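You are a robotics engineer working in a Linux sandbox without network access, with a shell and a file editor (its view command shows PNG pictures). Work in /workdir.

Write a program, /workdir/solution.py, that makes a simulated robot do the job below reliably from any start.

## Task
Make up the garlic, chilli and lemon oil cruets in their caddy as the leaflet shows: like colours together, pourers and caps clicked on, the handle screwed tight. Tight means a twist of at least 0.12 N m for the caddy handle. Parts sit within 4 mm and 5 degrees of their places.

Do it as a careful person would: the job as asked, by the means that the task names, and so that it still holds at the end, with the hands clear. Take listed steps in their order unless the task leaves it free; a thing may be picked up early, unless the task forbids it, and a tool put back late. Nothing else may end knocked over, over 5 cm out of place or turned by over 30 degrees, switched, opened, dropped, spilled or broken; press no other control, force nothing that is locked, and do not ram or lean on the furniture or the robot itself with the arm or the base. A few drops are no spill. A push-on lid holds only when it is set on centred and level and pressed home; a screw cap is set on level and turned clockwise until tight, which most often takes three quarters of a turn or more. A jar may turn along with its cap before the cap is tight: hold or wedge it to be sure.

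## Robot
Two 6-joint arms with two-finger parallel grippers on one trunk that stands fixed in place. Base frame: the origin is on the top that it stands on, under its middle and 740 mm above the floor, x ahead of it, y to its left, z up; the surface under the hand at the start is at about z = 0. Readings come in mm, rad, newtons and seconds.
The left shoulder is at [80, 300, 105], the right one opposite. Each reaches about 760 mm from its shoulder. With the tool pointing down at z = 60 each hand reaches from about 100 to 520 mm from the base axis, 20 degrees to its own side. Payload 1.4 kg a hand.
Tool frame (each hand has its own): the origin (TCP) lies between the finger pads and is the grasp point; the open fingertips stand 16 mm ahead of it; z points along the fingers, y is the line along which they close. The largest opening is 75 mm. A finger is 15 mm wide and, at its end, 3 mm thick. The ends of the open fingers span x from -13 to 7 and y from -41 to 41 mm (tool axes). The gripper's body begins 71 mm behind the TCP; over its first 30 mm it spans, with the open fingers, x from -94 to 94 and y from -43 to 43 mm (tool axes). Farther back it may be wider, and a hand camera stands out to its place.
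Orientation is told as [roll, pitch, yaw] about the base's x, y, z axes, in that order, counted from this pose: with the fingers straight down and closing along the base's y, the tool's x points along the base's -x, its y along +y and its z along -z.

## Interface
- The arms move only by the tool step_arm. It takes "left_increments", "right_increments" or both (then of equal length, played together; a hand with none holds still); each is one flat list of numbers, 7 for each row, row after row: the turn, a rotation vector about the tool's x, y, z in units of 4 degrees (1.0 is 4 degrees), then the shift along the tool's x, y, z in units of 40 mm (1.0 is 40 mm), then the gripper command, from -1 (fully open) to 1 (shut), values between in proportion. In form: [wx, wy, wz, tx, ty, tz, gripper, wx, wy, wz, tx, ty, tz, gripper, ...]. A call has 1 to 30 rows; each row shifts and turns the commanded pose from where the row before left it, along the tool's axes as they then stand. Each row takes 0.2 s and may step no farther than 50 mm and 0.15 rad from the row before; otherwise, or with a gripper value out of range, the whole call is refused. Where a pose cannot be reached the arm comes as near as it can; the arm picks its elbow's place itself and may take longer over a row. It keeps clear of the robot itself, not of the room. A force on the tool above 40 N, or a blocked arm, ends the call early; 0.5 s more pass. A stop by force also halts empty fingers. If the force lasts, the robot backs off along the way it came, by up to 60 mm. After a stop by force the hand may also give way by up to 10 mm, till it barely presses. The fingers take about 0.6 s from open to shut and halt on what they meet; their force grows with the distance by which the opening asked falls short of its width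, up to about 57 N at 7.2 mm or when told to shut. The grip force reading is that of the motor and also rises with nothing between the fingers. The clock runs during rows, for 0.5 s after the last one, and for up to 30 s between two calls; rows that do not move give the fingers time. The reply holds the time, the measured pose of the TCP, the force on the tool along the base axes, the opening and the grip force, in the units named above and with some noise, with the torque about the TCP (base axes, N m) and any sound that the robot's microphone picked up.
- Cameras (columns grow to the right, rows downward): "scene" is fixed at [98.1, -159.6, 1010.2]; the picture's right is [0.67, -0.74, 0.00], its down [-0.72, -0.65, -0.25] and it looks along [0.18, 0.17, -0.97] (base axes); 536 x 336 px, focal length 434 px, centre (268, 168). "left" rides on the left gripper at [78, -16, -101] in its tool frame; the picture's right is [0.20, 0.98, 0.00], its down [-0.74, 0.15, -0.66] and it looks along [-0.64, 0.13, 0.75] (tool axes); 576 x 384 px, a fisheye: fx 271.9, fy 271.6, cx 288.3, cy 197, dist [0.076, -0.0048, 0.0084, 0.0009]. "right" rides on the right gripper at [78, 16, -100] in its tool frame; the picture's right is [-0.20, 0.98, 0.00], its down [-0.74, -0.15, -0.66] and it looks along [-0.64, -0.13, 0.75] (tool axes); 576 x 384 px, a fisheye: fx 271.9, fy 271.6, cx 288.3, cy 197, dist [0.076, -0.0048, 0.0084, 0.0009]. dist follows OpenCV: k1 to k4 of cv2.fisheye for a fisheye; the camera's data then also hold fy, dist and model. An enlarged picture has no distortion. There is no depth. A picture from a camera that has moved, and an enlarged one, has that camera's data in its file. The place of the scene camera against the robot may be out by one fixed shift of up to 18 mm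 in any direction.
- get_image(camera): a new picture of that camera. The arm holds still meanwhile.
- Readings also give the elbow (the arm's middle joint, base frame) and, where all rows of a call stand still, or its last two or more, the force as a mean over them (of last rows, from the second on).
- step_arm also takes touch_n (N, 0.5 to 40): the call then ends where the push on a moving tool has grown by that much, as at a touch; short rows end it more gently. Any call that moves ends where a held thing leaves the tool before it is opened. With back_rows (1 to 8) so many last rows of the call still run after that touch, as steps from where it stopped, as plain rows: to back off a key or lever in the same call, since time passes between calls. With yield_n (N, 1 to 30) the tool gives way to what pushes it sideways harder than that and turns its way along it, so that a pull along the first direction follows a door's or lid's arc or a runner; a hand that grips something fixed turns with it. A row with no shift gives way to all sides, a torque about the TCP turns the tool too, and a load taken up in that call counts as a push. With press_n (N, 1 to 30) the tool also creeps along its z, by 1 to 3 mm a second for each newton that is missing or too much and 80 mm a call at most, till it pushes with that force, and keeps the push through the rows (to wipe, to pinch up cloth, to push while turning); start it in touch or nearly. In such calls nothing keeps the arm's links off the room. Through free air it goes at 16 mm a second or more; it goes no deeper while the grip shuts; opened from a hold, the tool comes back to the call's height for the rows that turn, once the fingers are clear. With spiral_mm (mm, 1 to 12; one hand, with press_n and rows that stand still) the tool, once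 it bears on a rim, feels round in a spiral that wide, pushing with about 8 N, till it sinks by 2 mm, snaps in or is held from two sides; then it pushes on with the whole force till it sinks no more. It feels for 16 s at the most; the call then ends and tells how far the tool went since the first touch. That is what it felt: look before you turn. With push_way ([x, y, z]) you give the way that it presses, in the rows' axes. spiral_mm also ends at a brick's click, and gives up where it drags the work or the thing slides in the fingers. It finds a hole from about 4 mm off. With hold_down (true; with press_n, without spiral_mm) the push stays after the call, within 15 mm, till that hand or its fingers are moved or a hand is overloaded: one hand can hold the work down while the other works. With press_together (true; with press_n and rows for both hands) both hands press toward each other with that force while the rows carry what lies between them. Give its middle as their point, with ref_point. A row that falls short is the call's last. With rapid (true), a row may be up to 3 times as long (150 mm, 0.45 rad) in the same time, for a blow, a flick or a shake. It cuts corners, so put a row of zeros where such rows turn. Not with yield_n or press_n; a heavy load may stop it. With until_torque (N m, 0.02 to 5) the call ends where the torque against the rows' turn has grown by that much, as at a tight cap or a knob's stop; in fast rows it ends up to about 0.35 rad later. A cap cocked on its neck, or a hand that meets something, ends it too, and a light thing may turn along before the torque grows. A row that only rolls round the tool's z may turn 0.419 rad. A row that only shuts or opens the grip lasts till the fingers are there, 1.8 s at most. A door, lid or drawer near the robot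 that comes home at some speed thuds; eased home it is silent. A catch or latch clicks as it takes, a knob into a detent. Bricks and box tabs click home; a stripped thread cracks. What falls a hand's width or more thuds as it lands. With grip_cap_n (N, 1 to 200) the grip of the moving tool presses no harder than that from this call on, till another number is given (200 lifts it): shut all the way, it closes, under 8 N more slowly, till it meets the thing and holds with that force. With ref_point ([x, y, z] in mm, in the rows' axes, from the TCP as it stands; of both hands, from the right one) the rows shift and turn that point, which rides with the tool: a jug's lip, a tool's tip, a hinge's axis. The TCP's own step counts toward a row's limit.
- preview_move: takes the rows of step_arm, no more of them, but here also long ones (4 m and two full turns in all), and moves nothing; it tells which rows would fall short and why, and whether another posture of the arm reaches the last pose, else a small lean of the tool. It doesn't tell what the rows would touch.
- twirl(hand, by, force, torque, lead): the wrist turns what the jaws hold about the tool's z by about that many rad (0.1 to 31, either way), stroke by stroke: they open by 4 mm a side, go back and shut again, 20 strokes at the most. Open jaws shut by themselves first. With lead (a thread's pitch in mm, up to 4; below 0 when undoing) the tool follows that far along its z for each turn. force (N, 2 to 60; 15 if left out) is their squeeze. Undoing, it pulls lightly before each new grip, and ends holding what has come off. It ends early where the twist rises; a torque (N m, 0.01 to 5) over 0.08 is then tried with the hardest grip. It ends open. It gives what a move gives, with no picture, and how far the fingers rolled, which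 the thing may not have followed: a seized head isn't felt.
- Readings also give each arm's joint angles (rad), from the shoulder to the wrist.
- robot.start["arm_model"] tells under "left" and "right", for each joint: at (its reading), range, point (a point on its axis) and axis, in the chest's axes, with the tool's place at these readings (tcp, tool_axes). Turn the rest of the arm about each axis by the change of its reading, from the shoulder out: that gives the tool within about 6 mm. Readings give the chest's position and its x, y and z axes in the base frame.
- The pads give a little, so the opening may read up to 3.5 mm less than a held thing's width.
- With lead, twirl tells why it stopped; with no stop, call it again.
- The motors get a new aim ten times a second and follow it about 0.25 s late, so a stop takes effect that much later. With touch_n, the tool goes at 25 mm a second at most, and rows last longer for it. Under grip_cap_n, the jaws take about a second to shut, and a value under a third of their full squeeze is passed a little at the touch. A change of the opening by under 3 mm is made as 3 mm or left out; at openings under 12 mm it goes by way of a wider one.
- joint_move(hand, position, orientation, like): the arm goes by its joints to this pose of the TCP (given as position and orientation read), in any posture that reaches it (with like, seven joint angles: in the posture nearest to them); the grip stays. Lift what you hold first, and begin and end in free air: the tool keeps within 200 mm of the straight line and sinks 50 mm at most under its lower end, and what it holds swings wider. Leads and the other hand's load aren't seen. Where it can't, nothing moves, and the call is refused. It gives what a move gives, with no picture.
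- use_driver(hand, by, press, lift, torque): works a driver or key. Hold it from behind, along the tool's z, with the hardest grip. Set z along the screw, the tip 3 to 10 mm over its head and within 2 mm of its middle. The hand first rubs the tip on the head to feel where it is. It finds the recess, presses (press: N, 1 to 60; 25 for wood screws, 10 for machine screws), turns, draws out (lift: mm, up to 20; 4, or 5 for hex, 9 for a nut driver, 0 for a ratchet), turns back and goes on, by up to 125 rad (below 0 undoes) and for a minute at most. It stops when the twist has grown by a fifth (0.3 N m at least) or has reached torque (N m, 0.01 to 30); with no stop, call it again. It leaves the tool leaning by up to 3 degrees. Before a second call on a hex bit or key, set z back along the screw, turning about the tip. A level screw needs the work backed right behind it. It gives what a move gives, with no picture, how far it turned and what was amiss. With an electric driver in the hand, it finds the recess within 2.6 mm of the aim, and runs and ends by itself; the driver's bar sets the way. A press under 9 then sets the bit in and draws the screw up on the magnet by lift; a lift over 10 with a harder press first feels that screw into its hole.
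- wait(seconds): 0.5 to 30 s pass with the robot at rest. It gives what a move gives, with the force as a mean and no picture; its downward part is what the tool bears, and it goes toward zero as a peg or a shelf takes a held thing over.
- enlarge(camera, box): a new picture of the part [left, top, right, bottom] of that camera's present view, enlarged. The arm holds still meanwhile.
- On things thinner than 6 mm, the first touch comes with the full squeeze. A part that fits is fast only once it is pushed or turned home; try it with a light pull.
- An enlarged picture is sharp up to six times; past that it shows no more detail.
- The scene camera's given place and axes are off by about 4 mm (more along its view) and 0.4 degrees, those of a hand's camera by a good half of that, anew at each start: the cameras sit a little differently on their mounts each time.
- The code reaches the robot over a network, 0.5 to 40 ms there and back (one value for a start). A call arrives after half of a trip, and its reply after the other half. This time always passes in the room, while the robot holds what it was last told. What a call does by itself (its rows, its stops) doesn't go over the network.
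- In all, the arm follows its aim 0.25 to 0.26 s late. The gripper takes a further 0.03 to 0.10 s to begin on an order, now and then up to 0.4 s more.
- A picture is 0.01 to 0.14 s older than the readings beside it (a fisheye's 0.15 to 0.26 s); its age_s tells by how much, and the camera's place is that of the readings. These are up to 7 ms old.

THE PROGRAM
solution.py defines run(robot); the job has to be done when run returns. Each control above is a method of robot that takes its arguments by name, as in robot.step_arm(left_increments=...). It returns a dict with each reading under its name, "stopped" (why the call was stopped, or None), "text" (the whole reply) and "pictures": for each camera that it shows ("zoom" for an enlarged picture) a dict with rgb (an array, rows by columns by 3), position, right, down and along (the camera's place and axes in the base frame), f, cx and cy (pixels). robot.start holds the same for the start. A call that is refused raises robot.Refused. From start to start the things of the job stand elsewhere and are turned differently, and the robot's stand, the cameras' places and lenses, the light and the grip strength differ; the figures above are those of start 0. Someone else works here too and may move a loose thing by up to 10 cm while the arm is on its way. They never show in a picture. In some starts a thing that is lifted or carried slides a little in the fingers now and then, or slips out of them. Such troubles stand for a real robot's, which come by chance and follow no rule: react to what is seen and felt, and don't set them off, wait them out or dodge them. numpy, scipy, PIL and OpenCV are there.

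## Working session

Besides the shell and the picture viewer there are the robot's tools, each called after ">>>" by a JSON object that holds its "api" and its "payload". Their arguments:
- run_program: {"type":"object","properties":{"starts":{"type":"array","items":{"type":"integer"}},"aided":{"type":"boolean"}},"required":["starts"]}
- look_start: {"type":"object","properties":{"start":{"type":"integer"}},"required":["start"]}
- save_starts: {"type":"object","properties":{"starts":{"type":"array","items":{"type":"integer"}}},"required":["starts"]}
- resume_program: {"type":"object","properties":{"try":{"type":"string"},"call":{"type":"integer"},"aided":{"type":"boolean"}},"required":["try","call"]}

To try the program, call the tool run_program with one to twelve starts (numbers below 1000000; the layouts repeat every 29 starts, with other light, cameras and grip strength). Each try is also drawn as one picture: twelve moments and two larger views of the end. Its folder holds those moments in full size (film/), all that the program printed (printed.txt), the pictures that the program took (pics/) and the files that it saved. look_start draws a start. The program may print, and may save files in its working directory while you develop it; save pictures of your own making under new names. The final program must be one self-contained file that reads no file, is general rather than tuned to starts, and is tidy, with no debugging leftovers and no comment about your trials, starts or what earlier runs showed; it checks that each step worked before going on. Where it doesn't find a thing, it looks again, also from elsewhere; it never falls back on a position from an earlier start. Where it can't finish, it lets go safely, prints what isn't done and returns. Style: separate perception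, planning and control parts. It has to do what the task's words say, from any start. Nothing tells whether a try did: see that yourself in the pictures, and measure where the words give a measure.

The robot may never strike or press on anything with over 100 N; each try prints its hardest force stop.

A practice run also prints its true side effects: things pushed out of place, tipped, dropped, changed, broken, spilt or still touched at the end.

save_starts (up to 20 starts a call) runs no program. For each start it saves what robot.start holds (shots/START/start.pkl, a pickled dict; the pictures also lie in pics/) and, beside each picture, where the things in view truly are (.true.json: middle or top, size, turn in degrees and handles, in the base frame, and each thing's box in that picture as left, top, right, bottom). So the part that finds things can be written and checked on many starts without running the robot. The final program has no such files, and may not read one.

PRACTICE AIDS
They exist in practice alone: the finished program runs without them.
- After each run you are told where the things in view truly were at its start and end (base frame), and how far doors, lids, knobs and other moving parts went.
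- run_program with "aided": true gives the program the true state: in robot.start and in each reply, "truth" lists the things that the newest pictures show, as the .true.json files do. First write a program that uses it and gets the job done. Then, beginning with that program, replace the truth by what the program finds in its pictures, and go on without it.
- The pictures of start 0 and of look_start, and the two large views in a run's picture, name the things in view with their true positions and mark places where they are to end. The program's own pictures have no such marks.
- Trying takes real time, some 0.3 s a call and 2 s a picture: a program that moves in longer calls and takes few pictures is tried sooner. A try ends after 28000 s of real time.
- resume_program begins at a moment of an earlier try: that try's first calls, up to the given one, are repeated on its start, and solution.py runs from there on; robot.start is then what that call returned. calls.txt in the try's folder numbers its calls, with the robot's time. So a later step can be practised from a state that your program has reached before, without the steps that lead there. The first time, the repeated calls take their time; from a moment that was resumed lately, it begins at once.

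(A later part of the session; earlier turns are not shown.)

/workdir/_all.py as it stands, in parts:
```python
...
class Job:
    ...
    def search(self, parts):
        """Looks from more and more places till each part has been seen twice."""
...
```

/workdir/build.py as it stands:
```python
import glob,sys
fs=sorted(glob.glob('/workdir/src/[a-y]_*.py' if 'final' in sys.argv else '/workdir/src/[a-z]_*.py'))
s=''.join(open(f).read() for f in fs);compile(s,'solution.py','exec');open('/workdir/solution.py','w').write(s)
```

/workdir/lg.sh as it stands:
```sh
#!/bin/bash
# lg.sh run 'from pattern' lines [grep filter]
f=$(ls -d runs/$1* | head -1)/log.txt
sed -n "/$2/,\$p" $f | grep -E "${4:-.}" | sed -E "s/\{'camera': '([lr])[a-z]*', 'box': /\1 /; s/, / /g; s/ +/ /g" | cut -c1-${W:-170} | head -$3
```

```bash
cd /workdir && tail -n +5 /tmp/bash_jobs.1000/be4308bc7757/stdout
```

```text
0 46s yca:r90/3>[ 301. -135.] l90 yca:l55/3>[290. -85.] l6 yca:l20/0
1 52s yca:r-90/2>[ 290. -124.] l90 yca:r55/3>[290. -85.] l6 yca:l20/0
2 46s yca:r90/3>[ 240. -174.] l90 yca:r50/3>[340.  45.] l6 yca:l20/0
3 53s yca:r-120/6>[ 296. -145.] l90 yca:r55/3>[290. -85.] l6 yca:l20/0
4 6s yca:l-45/4>[290. -85.] l6 yca:l20/0
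5 44s yca:r-105/7>[ 301. -185.] l90 yca:l55/3>[210.  45.] l6 yca:l25/0
6 5s yca:r65/5>[290. -85.] l16 yca:l25/0
7 5s yca:r60/5>[ 320. -145.] l11 yca:l20/0
8 56s yca:r-105/2>[ 240. -174.] l90 yca:r55/2>[270. -95.] l6 yca:l20/0
9 45s yca:r90/5>[ 301. -135.] l90 yca:l55/3>[290. -85.] l6 yca:l20/0
10 42s yca:r90/3>[ 300. -180.] l90 yca:r-45/3>[260. -95.] l6 yca:l20/0
11 50s yca:r-90/2>[ 301. -135.] l90 yca:l55/3>[290. -85.] l6 yca:l20/0
12 8s yca:r55/3>[290. -73.] l6 yca:l25/0
13 8s yca:r65/6>[290. -85.] l16 yca:l20/0
14 5s yca:r55/3>[270. -95.] l6 yca:l20/0
15 8s yca:r-45/3>[ 290. -149.] l6 yca:l20/0
16 57s yca:r90/4>[ 251. -135.] l90 yca:r50/3>[210. -45.] l0 yca:l25/0
17 51s yca:r90/4>[ 290. -129.] l90 yca:r55/3>[290. -90.] l6 yca:l20/0
18 0s 
19 6s yca:r60/3>[290. -81.] l11 yca:l20/0
20 7s yca:r65/5>[290. -87.] l16 yca:l30/1
21 43s yca:l135/8>[ 290. -124.] l90 yca:r55/3>[290. -85.] l6 yca:l20/0
22 35s yca:r135/11>[ 280. -454.] l90 yca:r65/4>[ 290. -449.] l16 yca:r25/0
23 52s yca:r-90/2>[ 240. -174.] l90 yca:r50/3>[340.  45.] l6 yca:l20/0
24 4s yca:r55/6>[290. -85.] l6 yca:l20/0
25 50s yca:r-90/8>[ 240. -174.] l90 yca:r55/2>[270. -95.] l6 yca:l20/0
26 45s yca:r90/3>[ 240. -224.] l90 yca:r50/2>[340. -15.] l6 yca:l20/0
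27 46s yca:r-90/5>[ 286. -138.] l90 yca:r-40/3>[ 280. -148.] l6 yca:l20/0
28 40s yca:r90/3>[ 240. -296.] l90 yca:r55/2>[340.  15.] l6 yca:r20/0
```

```bash
cd /workdir && echo '{}' > cfg.json && python3 build.py
```

```text
(no output)
```

>>> {"api": "run_program", "payload": {"starts": [228,241,246,236,225,208]}}

```text
start 228: the program ran to its end; ended at 1246 s after 722 calls; force stops 0; side effects: none; picture: runs/031_start228/film.png
truly, at the start (base frame, mm): cruet caddy middle [270.0, 100.0, 15.0], turned -90.0 degrees; garlic oil cruet middle [214.0, 265.0, 62.0], turned -90.0 degrees; garlic infuser middle [340.0, -230.0, 54.0], turned -90.0 degrees; chilli oil cruet middle [326.0, 265.0, 62.0], turned -90.0 degrees; chilli infuser middle [340.0, -80.0, 54.0], turned -90.0 degrees; lemon oil cruet middle [237.0, 363.0, 62.0], turned -90.0 degrees; lemon infuser middle [340.0, -155.0, 54.0], turned -90.0 degrees; white pourer middle [262.0, -155.0, 33.0], turned -90.0 degrees; white spout cap middle [196.0, -85.0, 15.0], turned -90.0 degrees; red pourer middle [262.0, -233.0, 33.0], turned -90.0 degrees; red spout cap middle [196.0, -155.0, 15.0], turned -90.0 degrees; yellow pourer middle [262.0, -77.0, 33.0], turned -90.0 degrees; yellow spout cap middle [142.0, -241.0, 7.0], turned -16.0 degrees; caddy handle middle [342.0, 363.0, 114.0], turned -90.0 degrees; cruet tray middle [277.0, 313.0, 13.0], turned -90.0 degrees; leaflet middle [539.0, -189.0, 133.0], turned -92.0 degrees
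truly, at the end (base frame, mm): cruet caddy middle [273.0, 102.0, 15.0], turned -95.0 degrees; garlic oil cruet middle [325.0, 98.0, 72.0], turned -140.0 degrees; garlic infuser middle [324.0, 97.0, 94.0], turned -51.0 degrees; chilli oil cruet middle [251.0, 149.0, 72.0], turned -140.0 degrees; chilli infuser middle [251.0, 148.0, 94.0], turned -81.0 degrees; lemon oil cruet middle [243.0, 59.0, 72.0], turned -170.0 degrees; lemon infuser middle [244.0, 59.0, 94.0], turned -66.0 degrees; white pourer middle [325.0, 98.0, 147.0], turned -65.0 degrees; white spout cap middle [325.0, 98.0, 171.0], turned -53.0 degrees; red pourer middle [251.0, 149.0, 147.0], turned -7.0 degrees; red spout cap middle [251.0, 149.0, 171.0], turned -69.0 degrees; yellow pourer middle [243.0, 59.0, 147.0], turned -82.0 degrees; yellow spout cap middle [243.0, 59.0, 171.0], turned 141.0 degrees; caddy handle middle [273.0, 102.0, 124.0], turned -103.0 degrees; cruet tray middle [277.0, 313.0, 13.0], turned -90.0 degrees; pourer tray middle [270.0, -154.0, 13.0], turned -90.0 degrees
Trying again: the white pourer is not where it was
Trying again: the yellow cap lies otherwise than it seemed
calls 722 pics 152 cpu 192

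start 241: the program ran to its end; ended at 1140 s after 694 calls; force stops 0; side effects: none; picture: runs/031_start241/film.png
truly, at the start (base frame, mm): cruet caddy middle [276.0, 152.0, 15.0], turned -29.0 degrees; garlic oil cruet middle [258.0, 337.0, 62.0], turned -90.0 degrees; garlic infuser middle [390.0, -180.0, 54.0], turned -90.0 degrees; chilli oil cruet middle [370.0, 337.0, 62.0], turned -90.0 degrees; chilli infuser middle [390.0, -30.0, 54.0], turned -90.0 degrees; lemon oil cruet middle [280.0, 435.0, 62.0], turned -90.0 degrees; lemon infuser middle [390.0, -105.0, 54.0], turned -90.0 degrees; white pourer middle [312.0, -105.0, 33.0], turned -90.0 degrees; white spout cap middle [246.0, -35.0, 15.0], turned -90.0 degrees; red pourer middle [312.0, -183.0, 33.0], turned -90.0 degrees; red spout cap middle [246.0, -105.0, 15.0], turned -90.0 degrees; yellow pourer middle [312.0, -27.0, 33.0], turned -90.0 degrees; yellow spout cap middle [193.0, -184.0, 7.0], turned -175.0 degrees; caddy handle middle [385.0, 435.0, 114.0], turned -90.0 degrees; cruet tray middle [320.0, 385.0, 13.0], turned -90.0 degrees; leaflet middle [585.0, -191.0, 133.0], turned -96.0 degrees
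truly, at the end (base frame, mm): cruet caddy middle [277.0, 155.0, 15.0], turned -33.0 degrees; garlic oil cruet middle [306.0, 199.0, 72.0], turned -153.0 degrees; garlic infuser middle [307.0, 198.0, 94.0], turned -63.0 degrees; chilli oil cruet middle [224.0, 157.0, 72.0], turned -147.0 degrees; chilli infuser middle [225.0, 157.0, 94.0], turned -93.0 degrees; lemon oil cruet middle [302.0, 108.0, 72.0], turned 177.0 degrees; lemon infuser middle [302.0, 109.0, 94.0], turned -93.0 degrees; white pourer middle [306.0, 199.0, 147.0], turned -63.0 degrees; white spout cap middle [306.0, 199.0, 171.0], turned -61.0 degrees; red pourer middle [224.0, 157.0, 147.0], turned -48.0 degrees; red spout cap middle [224.0, 157.0, 171.0], turned -77.0 degrees; yellow pourer middle [302.0, 108.0, 147.0], turned -79.0 degrees; yellow spout cap middle [302.0, 108.0, 171.0], turned 110.0 degrees; caddy handle middle [277.0, 155.0, 124.0], turned -106.0 degrees; cruet tray middle [320.0, 385.0, 13.0], turned -90.0 degrees; dishcloth middle [114.0, -603.0, 13.0], its own corners [[255.0, -570.0, 1.0], [194.0, -715.0, 1.0], [-2.0, -598.0, 1.0], [50.0, -442.0, 1.0]], 41% lying open
Trying again: the caddy is not where it was
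calls 694 pics 145 cpu 147

start 246: the program ran to its end; ended at 1235 s after 717 calls; force stops 0; side effects: none; picture: runs/031_start246/film.png
truly, at the start (base frame, mm): cruet caddy middle [285.0, 89.0, 15.0], turned -89.0 degrees; garlic oil cruet middle [232.0, 274.0, 62.0], turned -85.0 degrees; garlic infuser middle [340.0, -230.0, 54.0], turned -90.0 degrees; chilli oil cruet middle [344.0, 283.0, 62.0], turned -85.0 degrees; chilli infuser middle [340.0, -80.0, 54.0], turned -90.0 degrees; lemon oil cruet middle [246.0, 373.0, 62.0], turned -85.0 degrees; lemon infuser middle [340.0, -155.0, 54.0], turned -90.0 degrees; white pourer middle [262.0, -155.0, 33.0], turned -90.0 degrees; white spout cap middle [196.0, -85.0, 15.0], turned -90.0 degrees; red pourer middle [262.0, -233.0, 33.0], turned -90.0 degrees; red spout cap middle [196.0, -155.0, 15.0], turned -90.0 degrees; yellow pourer middle [262.0, -77.0, 33.0], turned -90.0 degrees; yellow spout cap middle [179.0, -194.0, 12.0], turned -115.0 degrees; caddy handle middle [351.0, 382.0, 114.0], turned -85.0 degrees; cruet tray middle [290.0, 327.0, 13.0], turned -85.0 degrees; pourer tray middle [270.0, -155.0, 13.0], turned -90.0 degrees
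truly, at the end (base frame, mm): cruet caddy middle [287.0, 92.0, 15.0], turned -92.0 degrees; garlic oil cruet middle [339.0, 90.0, 72.0], turned -147.0 degrees; garlic infuser middle [338.0, 89.0, 94.0], turned -44.0 degrees; chilli oil cruet middle [263.0, 138.0, 72.0], turned -132.0 degrees; chilli infuser middle [263.0, 137.0, 94.0], turned -77.0 degrees; lemon oil cruet middle [258.0, 47.0, 72.0], turned 165.0 degrees; lemon infuser middle [259.0, 48.0, 94.0], turned -61.0 degrees; white pourer middle [339.0, 90.0, 147.0], turned -77.0 degrees; white spout cap middle [339.0, 90.0, 171.0], turned -62.0 degrees; red pourer middle [263.0, 138.0, 147.0], turned -16.0 degrees; red spout cap middle [263.0, 138.0, 171.0], turned -62.0 degrees; yellow pourer middle [258.0, 47.0, 147.0], turned -91.0 degrees; yellow spout cap middle [258.0, 47.0, 171.0], turned 173.0 degrees; caddy handle middle [287.0, 92.0, 124.0], turned -95.0 degrees; cruet tray middle [290.0, 327.0, 13.0], turned -85.0 degrees; pourer tray middle [270.0, -155.0, 13.0], turned -90.0 degrees
Trying again: the white cap lies otherwise than it seemed
Trying again: the yellow cap lies otherwise than it seemed
calls 717 pics 148 cpu 172

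start 236: the program ran to its end; ended at 1098 s after 677 calls; force stops 0; side effects: none; picture: runs/031_start236/film.png
truly, at the start (base frame, mm): cruet caddy middle [294.0, 166.0, 15.0], turned 103.0 degrees; garlic oil cruet middle [258.0, 337.0, 62.0], turned -90.0 degrees; garlic infuser middle [390.0, -180.0, 54.0], turned -90.0 degrees; chilli oil cruet middle [370.0, 337.0, 62.0], turned -90.0 degrees; chilli infuser middle [390.0, -30.0, 54.0], turned -90.0 degrees; lemon oil cruet middle [280.0, 435.0, 62.0], turned -90.0 degrees; lemon infuser middle [390.0, -105.0, 54.0], turned -90.0 degrees; white pourer middle [312.0, -105.0, 33.0], turned -90.0 degrees; white spout cap middle [246.0, -35.0, 15.0], turned -90.0 degrees; red pourer middle [312.0, -183.0, 33.0], turned -90.0 degrees; red spout cap middle [246.0, -105.0, 15.0], turned -90.0 degrees; yellow pourer middle [312.0, -27.0, 33.0], turned -90.0 degrees; yellow spout cap middle [235.0, -206.0, 12.0], turned -35.0 degrees; caddy handle middle [385.0, 435.0, 114.0], turned -90.0 degrees; cruet tray middle [320.0, 385.0, 13.0], turned -90.0 degrees; pourer tray middle [320.0, -105.0, 13.0], turned -90.0 degrees
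truly, at the end (base frame, mm): cruet caddy middle [294.0, 166.0, 15.0], turned 102.0 degrees; garlic oil cruet middle [244.0, 156.0, 72.0], turned -167.0 degrees; garlic infuser middle [244.0, 155.0, 94.0], turned -32.0 degrees; chilli oil cruet middle [329.0, 127.0, 72.0], turned -153.0 degrees; chilli infuser middle [329.0, 126.0, 94.0], turned -77.0 degrees; lemon oil cruet middle [311.0, 215.0, 72.0], turned -153.0 degrees; lemon infuser middle [312.0, 215.0, 94.0], turned -62.0 degrees; white pourer middle [244.0, 156.0, 147.0], turned -62.0 degrees; white spout cap middle [244.0, 156.0, 171.0], turned -61.0 degrees; red pourer middle [329.0, 127.0, 147.0], turned -78.0 degrees; red spout cap middle [329.0, 127.0, 171.0], turned -62.0 degrees; yellow pourer middle [311.0, 215.0, 147.0], turned -63.0 degrees; yellow spout cap middle [311.0, 215.0, 171.0], turned -41.0 degrees; caddy handle middle [294.0, 166.0, 124.0], turned -99.0 degrees; cruet tray middle [320.0, 385.0, 13.0], turned -90.0 degrees; dishcloth middle [114.0, -603.0, 13.0], its own corners [[255.0, -570.0, 1.0], [194.0, -715.0, 1.0], [-2.0, -598.0, 1.0], [50.0, -442.0, 1.0]], 41% lying open
Trying again: the yellow cap lies otherwise than it seemed
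calls 677 pics 145 cpu 127

start 225: the program ran to its end; ended at 1504 s after 566 calls; force stops 0; side effects: none; picture: runs/031_start225/film.png
truly, at the start (base frame, mm): cruet caddy middle [233.0, -155.0, 15.0], turned 177.0 degrees; garlic oil cruet middle [275.0, 25.0, 62.0], turned -80.0 degrees; garlic infuser middle [386.0, -494.0, 54.0], turned -90.0 degrees; chilli oil cruet middle [385.0, 44.0, 62.0], turned -80.0 degrees; chilli infuser middle [387.0, -344.0, 54.0], turned -90.0 degrees; lemon oil cruet middle [280.0, 125.0, 62.0], turned -80.0 degrees; lemon infuser middle [387.0, -419.0, 54.0], turned -90.0 degrees; white pourer middle [309.0, -418.0, 33.0], turned -90.0 degrees; white spout cap middle [243.0, -348.0, 15.0], turned -90.0 degrees; red pourer middle [308.0, -496.0, 33.0], turned -90.0 degrees; red spout cap middle [243.0, -418.0, 15.0], turned -90.0 degrees; yellow pourer middle [309.0, -340.0, 33.0], turned -90.0 degrees; yellow spout cap middle [219.0, -520.0, 11.0], turned 165.0 degrees; caddy handle middle [384.0, 143.0, 114.0], turned -80.0 degrees; cruet tray middle [328.0, 82.0, 13.0], turned -80.0 degrees; pourer tray middle [317.0, -418.0, 13.0], turned -90.0 degrees
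truly, at the end (base frame, mm): cruet caddy middle [233.0, -155.0, 15.0], turned 177.0 degrees; garlic oil cruet middle [231.0, -206.0, 72.0], turned -129.0 degrees; garlic infuser middle [231.0, -206.0, 94.0], turned -48.0 degrees; chilli oil cruet middle [279.0, -133.0, 72.0], turned -114.0 degrees; chilli infuser middle [280.0, -133.0, 94.0], turned -47.0 degrees; lemon oil cruet middle [190.0, -126.0, 72.0], turned -114.0 degrees; lemon infuser middle [387.0, -419.0, 54.0], turned -90.0 degrees; white pourer middle [309.0, -418.0, 33.0], turned -90.0 degrees; white spout cap middle [243.0, -348.0, 15.0], turned -90.0 degrees; red pourer middle [308.0, -496.0, 33.0], turned -90.0 degrees; red spout cap middle [243.0, -418.0, 15.0], turned -90.0 degrees; yellow pourer middle [309.0, -340.0, 33.0], turned -90.0 degrees; yellow spout cap middle [219.0, -520.0, 11.0], turned 165.0 degrees; caddy handle middle [384.0, 143.0, 114.0], turned -80.0 degrees; pourer tray middle [317.0, -418.0, 13.0], turned -90.0 degrees; leaflet middle [593.0, -365.0, 133.0], turned -84.0 degrees
Trying again: the caddy is not where it was
Trying again: the caddy is not where it was
Trying again: the caddy is not where it was
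Trying again: the caddy is not where it was
Trying again: the caddy is not where it was
Trying again: the caddy is not where it was
Trying again: the caddy is not where it was
Trying again: the caddy is not where it was
Trying again: the caddy is not where it was
Trying again: the caddy is not where it was
Trying again: the caddy is not where it was
Trying again: the caddy is not where it was
Trying again: the caddy is not where it was
Trying again: the caddy is not where it was
Trying again: the caddy is not where it was
Trying again: the caddy is not where it was
Trying again: the caddy is not where it was
Trying again: the caddy is not where it was
Trying again: the caddy is not where it was
Trying again: the caddy is not where it was
Trying again: the caddy is not where it was
Trying again: the caddy is not where it was
Trying again: the caddy is not where it was
Stopped, since the red infuser will not go to its place. Not done: red infuser, yellow infuser, white pourer, red pourer, yellow pourer, white cap, red cap, yellow cap, handle
calls 566 pics 197 cpu 331

start 208: the program ran to its end; ended at 1174 s after 722 calls; force stops 0; side effects: none; picture: runs/031_start208/film.png
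truly, at the start (base frame, mm): cruet caddy middle [372.0, 93.0, 15.0], turned -20.0 degrees; garlic oil cruet middle [258.0, 287.0, 62.0], turned -90.0 degrees; garlic infuser middle [390.0, -230.0, 54.0], turned -90.0 degrees; chilli oil cruet middle [370.0, 287.0, 62.0], turned -90.0 degrees; chilli infuser middle [390.0, -80.0, 54.0], turned -90.0 degrees; lemon oil cruet middle [280.0, 385.0, 62.0], turned -90.0 degrees; lemon infuser middle [390.0, -155.0, 54.0], turned -90.0 degrees; white pourer middle [312.0, -155.0, 33.0], turned -90.0 degrees; white spout cap middle [246.0, -85.0, 15.0], turned -90.0 degrees; red pourer middle [312.0, -233.0, 33.0], turned -90.0 degrees; red spout cap middle [246.0, -155.0, 15.0], turned -90.0 degrees; yellow pourer middle [312.0, -77.0, 33.0], turned -90.0 degrees; yellow spout cap middle [222.0, -247.0, 12.0], turned -114.0 degrees; caddy handle middle [385.0, 385.0, 114.0], turned -90.0 degrees; cruet tray middle [320.0, 335.0, 13.0], turned -90.0 degrees; pourer tray middle [320.0, -155.0, 13.0], turned -90.0 degrees
truly, at the end (base frame, mm): cruet caddy middle [372.0, 93.0, 15.0], turned -21.0 degrees; garlic oil cruet middle [390.0, 141.0, 72.0], turned -125.0 degrees; garlic infuser middle [391.0, 141.0, 94.0], turned -49.0 degrees; chilli oil cruet middle [320.0, 84.0, 72.0], turned -125.0 degrees; chilli infuser middle [321.0, 83.0, 94.0], turned -79.0 degrees; lemon oil cruet middle [404.0, 52.0, 72.0], turned -170.0 degrees; lemon infuser middle [405.0, 52.0, 94.0], turned -65.0 degrees; white pourer middle [390.0, 141.0, 147.0], turned -49.0 degrees; white spout cap middle [390.0, 141.0, 171.0], turned -46.0 degrees; red pourer middle [320.0, 84.0, 147.0], turned -65.0 degrees; red spout cap middle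 [320.0, 84.0, 171.0], turned -64.0 degrees; yellow pourer middle [404.0, 52.0, 147.0], turned -64.0 degrees; yellow spout cap middle [404.0, 52.0, 171.0], turned 121.0 degrees; caddy handle middle [372.0, 93.0, 124.0], turned -87.0 degrees; cruet tray middle [320.0, 335.0, 13.0], turned -90.0 degrees; pourer tray middle [320.0, -155.0, 13.0], turned -90.0 degrees
calls 722 pics 146 cpu 145
```

```bash
cd /workdir && cat cfg.json && ls exp.py 2>/dev/null; W=170 ./lg.sh 031_start225 'make_up ..red infuser' 95 'PIC|caddy|cruet|infuser|PLAN|REL|PRINT|=='
```

```text
{}
== make_up ['red infuser'] cpu 39
== pick ['red infuser'] cpu 39
PLAN red infuser ('right' 'cost 1.6 tilt 30 open 46' 'gap' 3.0 'w' 25 None)
 REACH right caddy 1.1
 REACH right red infuser 1.1
#159 PIC 42 {'camera': 'right'}
 red infuser seen m0.68 t0.8 s0 v0.93 b1.0; m0.69 t0.8 s1 v0.93 b5.2; d [-0.02 -0.27 -0.63] at [ 382.7 -347.1 53.3] lean 0.1 
 yellow infuser seen m0.74 t0.9 s0 v0.93 b0.3; d [-0.14 0.01 0.18] at [ 382.3 -422.6 53. ] lean 0.9 
#160 PIC 43 r [197 0 356 159]}
 red infuser seen m0.85 t0.9 s1 v0.93 b0.2; d [ 0.07 -0.01 0.01] at [ 382.8 -347. 53.3] lean 0.1 
#163 PIC 44 r [183 0 376 193]}
 red infuser seen m0.84 t0.9 s0 v0.93 b1.7; d [-0.1 -0.24 -0.13] at [ 382.8 -347. 53.3] lean 0.1 
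#167 PIC 45 r [179 1 387 209]}
 red infuser seen m0.71 t0.7 s0 v0.93 b1.5; d [ 0.11 0.23 -0.11] at [ 382.9 -347. 53.3] lean 0.1 
== close_on ['' 'red infuser'] cpu 41
== carry ['red infuser'] cpu 41
#171 PIC 46 {'camera': 'right'}
 red infuser seen m0.64 t0.6 s0 v0.85 b0.6; m0.65 t0.7 s0 v0.84 b3.5; d [ 0.01 -0.22 -0.16] at [ 278.5 -137.1 192.8] lean 0.7 
 red cruet hidden m0.47 t0.0 s0 v0.31 b3.1; m0.47 t0.0 s0 v0.30 b7.0; d [0. 0. 0.] at [ 277.8 -134.8 72. ] lean 0.2 
== insert ['' 'red infuser'] cpu 42
#174 PIC 47 r [166 0 391 225]}
 red cruet missing m0.47 t0.0 s1 v0.51 b1.7; m0.48 t0.0 s0 v0.50 b5.9; d [0. 0. 0.] at [ 277.8 -134.8 72. ] lean 0.2 
 red infuser seen m0.70 t0.7 s0 v0.85 b0.3; d [-0.1 0.01 -0.02] at [ 277.2 -133.3 187. ] lean 0.8 
PRINT #174 Trying again: the caddy is not where it was
#177 PIC 48 {'camera': 'left'}
 red infuser seen m0.58 t0.4 s0 v0.39 b2.4; m0.61 t0.4 s0 v0.37 b4.6; d [-0.32 0.06 -0.5 ] at [ 253. -392. 246.3] lean 18.6 
 yellow infuser seen m0.65 t0.8 s0 v0.91 b0.7; m0.64 t0.8 s0 v0.92 b5.2; d [ 0. -0.12 0.38] at [ 382.5 -422.5 53.1] lean 0.9 
 FIND caddy False m0.61 t0.5 s0 v1.00 b0.0; m0.61 t0.5 s0 v1.00 b0.0; m0.49 t0.2 s0 v1.00 b0.0; 
#179 PIC 49 {'camera': 'left'}
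 red infuser seen m0.59 t1.0 s0 v0.32 b1.2; m0.68 t1.0 s0 v0.31 b6.9; d [ 0.08 0.04 -0.05] at [ 252.9 -391.8 245.4] lean 18.4 
 yellow infuser seen m0.65 t0.8 s0 v0.82 b0.5; m0.67 t0.8 s0 v0.82 b5.2; d [-0.02 0.03 0.14] at [ 382.5 -422.4 53.1] lean 0.9 
 FIND caddy False m0.39 t0.2 s0 v0.92 b0.0; m0.59 t0.5 s0 v0.86 b0.0; m0.59 t0.5 s0 v0.86 b0.0; 
#181 PIC 50 {'camera': 'left'}
 red infuser seen m0.63 t0.5 s0 v0.86 b1.1; m0.63 t0.5 s0 v0.86 b4.6; d [ 0.19 -0.03 -0.15] at [ 253.2 -392. 245.3] lean 18.4 
 yellow infuser seen m0.70 t0.8 s1 v0.91 b0.6; m0.72 t0.8 s0 v0.92 b5.3; d [ 0.13 -0.22 0.48] at [ 382.4 -422.5 53.1] lean 0.9 
 FIND caddy True m0.65 t0.4 s0 v0.94 b0.0; m0.65 t0.4 s0 v0.94 b0.0; m0.65 t0.4 s0 v0.94 b0.0; (array([ 231.7 -157.3 15.5]) 'lean 0')
#184 PIC 51 {'camera': 'left'}
 caddy seen m0.76 t0.6 s0 v0.55 b3.2; d [-1.05 0.18 0.33] at [ 231.6 -157.2 15.5] lean 0.1 
 red infuser missing m0.45 t0.4 s1 v0.85 b0.8; m0.57 t0.4 s0 v0.85 b6.2; d [0. 0. 0.] at [ 253.2 -391.8 245.2] lean 18.4 
 yellow infuser seen m0.67 t0.8 s0 v0.92 b0.4; m0.71 t0.8 s0 v0.92 b5.2; d [0.08 0.3 0.3 ] at [ 382.5 -422.5 53.1] lean 1.0 
 red cruet seen m0.57 t0.5 s0 v0.95 b0.5; m0.57 t0.5 s0 v0.95 b5.3; d [ 0.08 0.01 -0.1 ] at [ 277.7 -135. 71.9] lean 0.2 
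 yellow cruet seen m0.67 t0.7 s0 v0.95 b0.4; m0.67 t0.7 s0 v0.95 b5.0; d [ 0.07 -0.11 -0.14] at [ 188.5 -127.7 72.1] lean 0.2 
 white infuser seen m0.69 t1.3 s1 v0.60 b0.8; m0.71 t1.3 s0 v0.60 b5.4; d [-0.09 -0.07 -0.55] at [ 229. -207.6 93.9] lean 0.8 
 white cruet seen m0.74 t0.2 s0 v0.74 b0.3; d [ 0.04 -0.01 -0.03] at [ 228.3 -208.3 71.9] lean 0.4 
== carry ['red infuser'] cpu 52
#188 PIC 52 {'camera': 'right'}
 red infuser seen m0.63 t0.6 s0 v0.85 b0.1; m0.66 t0.6 s0 v0.84 b3.5; d [ 0.01 -0.01 -0.02] at [ 281.3 -137.7 194.3] lean 1.1 
 red cruet hidden m0.45 t0.0 s0 v0.25 b2.8; m0.43 t0.0 s0 v0.23 b6.8; d [0. 0. 0.] at [ 277.6 -135. 71.9] lean 0.2 
== insert ['' 'red infuser'] cpu 53
#191 PIC 53 r [167 0 392 225]}
 red cruet missing m0.47 t0.0 s1 v0.50 b1.7; m0.45 t0.0 s0 v0.51 b5.9; d [0. 0. 0.] at [ 277.6 -135. 71.9] lean 0.2 
 red infuser seen m0.69 t0.7 s0 v0.85 b0.2; m0.72 t0.7 s0 v0.85 b3.7; d [-0.1 -0.08 0.01] at [ 278.1 -134.8 184.8] lean 0.4 
PRINT #191 Trying again: the caddy is not where it was
#194 PIC 54 {'camera': 'left'}
 yellow infuser seen m0.70 t0.8 s0 v0.92 b0.7; m0.71 t0.8 s0 v0.92 b5.3; d [-0.05 -0.02 0.15] at [ 382.6 -422.6 53.1] lean 1.0 
 FIND caddy True m0.63 t0.4 s0 v0.99 b0.0; m0.40 t0.2 s0 v0.99 b0.0; m0.64 t0.4 s0 v0.99 b0.0; (array([ 231.1 -158. 15. ]) 'lean 0')
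#196 PIC 55 {'camera': 'left'}
 caddy seen m0.73 t0.8 s0 v0.70 b3.5; d [-0.97 -0.4 0.48] at [ 231. -157.9 15. ] lean 0.0 
 yellow infuser seen m0.72 t0.8 s0 v0.92 b0.7; d [-0.06 -0.09 -0.05] at [ 382.6 -422.5 53.1] lean 1.0 
 red cruet seen m0.64 t0.5 s0 v0.94 b0.4; m0.64 t0.6 s0 v0.94 b5.0; d [0.06 0.09 0. ] at [ 277.5 -135.3 71.6] lean 0.3 
 yellow cruet seen m0.67 t0.8 s0 v0.93 b0.4; m0.69 t0.8 s0 v0.93 b4.8; d [0.06 0.1 0.06] at [ 188.3 -128.2 71.6] lean 0.2 
 white infuser seen m0.64 t1.4 s0 v0.71 b0.4; m0.65 t1.6 s1 v0.71 b5.7; d [-0.05 -0.01 -0.01] at [ 229.1 -208.1 93.4] lean 0.7 
 white cruet seen m0.73 t0.1 s0 v0.72 b0.3; d [ 0.04 -0.04 0.01] at [ 228.5 -208.8 71.5] lean 0.3 
== carry ['red infuser'] cpu 58
#199 PIC 56 {'camera': 'right'}
 red infuser seen m0.62 t0.6 s0 v0.85 b0.1; m0.66 t0.6 s0 v0.85 b3.5; d [ 0.01 -0. -0.03] at [ 278.9 -137.4 193.1] lean 0.9 
 red cruet hidden m0.46 t0.0 s0 v0.28 b2.9; m0.44 t0.0 s0 v0.26 b7.0; d [0. 0. 0.] at [ 277.6 -135.3 71.5] lean 0.3 
== insert ['' 'red infuser'] cpu 58
#201 PIC 57 r [167 0 391 224]}
 red cruet missing m0.47 t0.0 s1 v0.54 b1.5; m0.46 t0.0 s0 v0.53 b5.8; d [0. 0. 0.] at [ 277.6 -135.3 71.5] lean 0.3 
 red infuser seen m0.71 t0.7 s0 v0.85 b0.2; d [-0.09 -0.07 0. ] at [ 276.7 -135.1 184.5] lean 0.6 
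PRINT #201 Trying again: the caddy is not where it was
#204 PIC 58 {'camera': 'left'}
 yellow infuser seen m0.70 t0.8 s0 v0.92 b6.3; d [-1.21 -0.95 1.31] at [ 382.6 -422.5 53.1] lean 1.0 
 FIND caddy False m0.60 t0.3 s0 v1.00 b0.0; m0.60 t0.3 s0 v1.00 b0.0; m0.40 t0.0 s0 v1.00 b0.0; 
#206 PIC 59 {'camera': 'left'}
 red infuser hidden m0.57 t0.5 s1 v0.84 b2.5; m0.55 t0.5 s0 v0.84 b6.6; d [0. 0. 0.] at [ 253.3 -391.6 245.8] lean 18.5 
 yellow infuser seen m0.71 t0.9 s0 v0.92 b0.5; d [-0.03 0.14 0.34] at [ 382.7 -422.5 53.2] lean 1.0 
 FIND caddy True m0.63 t0.7 s0 v0.95 b0.0; m0.35 t0.5 s0 v0.94 b0.0; m0.63 t0.7 s0 v0.95 b0.0; (array([ 230.4 -157.3 15. ]) 'lean 0')
#208 PIC 60 {'camera': 'left'}
 caddy seen m0.74 t0.9 s0 v0.62 b3.4; d [-0.45 -0.62 0.79] at [ 230.4 -157.3 15. ] lean 0.0 
 red cruet seen m0.60 t0.5 s0 v0.92 b0.4; m0.61 t0.5 s0 v0.92 b4.9; d [0.02 0.13 0.11] at [ 276.5 -134.9 71.6] lean 0.3 
 yellow cruet seen m0.73 t0.8 s0 v0.73 b0.4; d [0.02 0. 0.1 ] at [ 187.2 -128. 71.6] lean 0.1 
== carry ['red infuser'] cpu 65
#211 PIC 61 {'camera': 'right'}
 red infuser seen m0.63 t0.6 s0 v0.85 b0.1; m0.64 t0.6 s0 v0.83 b3.5; d [ 0.01 -0. -0.01] at [ 277.4 -137. 192.8] lean 0.8 
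 red cruet hidden m0.46 t0.0 s0 v0.30 b2.9; m0.44 t0.0 s0 v0.28 b7.0; d [0. 0. 0.] at [ 276.8 -134.9 71.6] lean 0.2 
== insert ['' 'red infuser'] cpu 66
#213 PIC 62 r [167 0 391 224]}
 red cruet missing m0.49 t0.0 s1 v0.51 b1.5; m0.48 t0.0 s0 v0.50 b5.9; d [0. 0. 0.] at [ 276.8 -134.9 71.6] lean 0.2 
 red infuser seen m0.72 t0.7 s0 v0.85 b0.2; d [-0.07 -0.05 0. ] at [ 276.7 -133.5 187. ] lean 1.0 
PRINT #213 Trying again: the caddy is not where it was
#216 PIC 63 {'camera': 'left'}
 red infuser seen m0.58 t0.4 s1 v0.87 b2.3; m0.57 t0.4 s0 v0.87 b5.2; d [-1.07 -0.3 0.41] at [ 251.5 -390.8 245.2] lean 18.2 
 yellow infuser seen m0.71 t0.8 s0 v0.91 b0.7; d [-0.02 -0.06 0.25] at [ 382.7 -422.5 53.2] lean 1.1 
```

```bash
cd /workdir && for d in runs/031_*; do echo "$d: $(grep -A12 '== tighten' $d/log.txt >/dev/null; grep ' wait ' $d/log.txt | tail -4 | sed -E 's/.*M=\[[^,]*, [^,]*, ([^]]*)\].*/\1/' | tr '\n' ' ') strokes $(sed -n '/== tighten/,$p' $d/log.txt | grep -c close_on)"; done; grep -h "tray" runs/031_start241/log.txt | tail -2 | cut -c1-150
```

```text
runs/031_start208: 0.38 0.37 0.36 0.36  strokes 13
runs/031_start225:  strokes 0
runs/031_start228: 0.27 0.3 0.27 0.27  strokes 13
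runs/031_start236: 0.23 0.31 0.32 0.3  strokes 12
runs/031_start241: 0.38 0.37 0.33 0.31  strokes 13
runs/031_start246: 0.31 0.3 0.26 0.24  strokes 12
     tray seen m0.68 t1.0 s1 v0.22 b0.9; m0.97 t1.0 s0 v0.19 b6.5; d [ 0.64 -0.17  0.22] at [ 315.3 -105.2    5.2] lean 0.3 
     tray seen m0.97 t1.0 s0 v0.59 b2.0; d [-0.61 -0.66  0.03] at [ 315.3 -105.2    5.2] lean 0.3 
```

```bash
cd /workdir && ls && wc -l src/*.py && ls runs/031_start225/ | head -50 && ls runs/031_start225/state_* | wc -l
```

```text
__pycache__
_all.py
build.py
cal0.pkl
cal0.py
cal1.pkl
cal1.py
cal2.py
cfg.json
colstat.py
dev.py
e1.py
e10.py
e11.py
e12.py
e13.py
e2.py
e3.py
e4.py
e5.py
e6.py
e7.py
e8.py
e9.py
ed.py
exp_drop.py
fingercal.py
kin.py
lg.sh
m.png
mont.py
pics
rect.py
rig.py
runs
shots
showlog.py
solution.py
src
src_bak3
src_bak4
src_bak5
src_bak6
src_bak7
src_bak8
start0
summ.sh
t1.py
t10.py
t11.py
t12.py
t13.py
t14.py
t15.py
t16.py
t17.py
t18.py
t19.py
t2.py
t20.py
t21.py
t22.py
t23.py
t24.py
t25.py
t26.py
t27.py
t28.py
t29.py
t3.py
t30.py
t31.py
t32.py
t33.py
t34.py
t35.py
t36.py
t37.py
t38.py
t39.py
t4.py
t40.py
t41.py
t42.py
t43.py
t44.py
t45.py
t46.py
t47.py
t48.py
t49.py
t5.py
t50.py
t51.py
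t52.py
t6.py
t7.py
t8.py
t9.py
traycal.py
truth.py
unroll.py
view
vis0.py
   394 src/a_model.py
   384 src/b_see.py
   338 src/c_belief.py
   395 src/d_eyes.py
   649 src/e_plan.py
   197 src/f_control.py
   587 src/g_job.py
   121 src/z_debug.py
  3065 total
calls.txt
film
film.png
log.txt
ov
pics
printed.txt
rec.pkl
snap.pkl
solution.py
state_109.pkl
state_129.pkl
state_157.pkl
state_169.pkl
state_174.pkl
state_191.pkl
state_201.pkl
state_213.pkl
state_225.pkl
state_24.pkl
state_242.pkl
state_254.pkl
state_265.pkl
state_277.pkl
state_291.pkl
state_335.pkl
state_350.pkl
state_362.pkl
state_377.pkl
state_392.pkl
state_408.pkl
state_426.pkl
state_43.pkl
state_452.pkl
state_486.pkl
state_500.pkl
state_529.pkl
state_551.pkl
state_59.pkl
state_77.pkl
state_9.pkl
state_90.pkl
32
```

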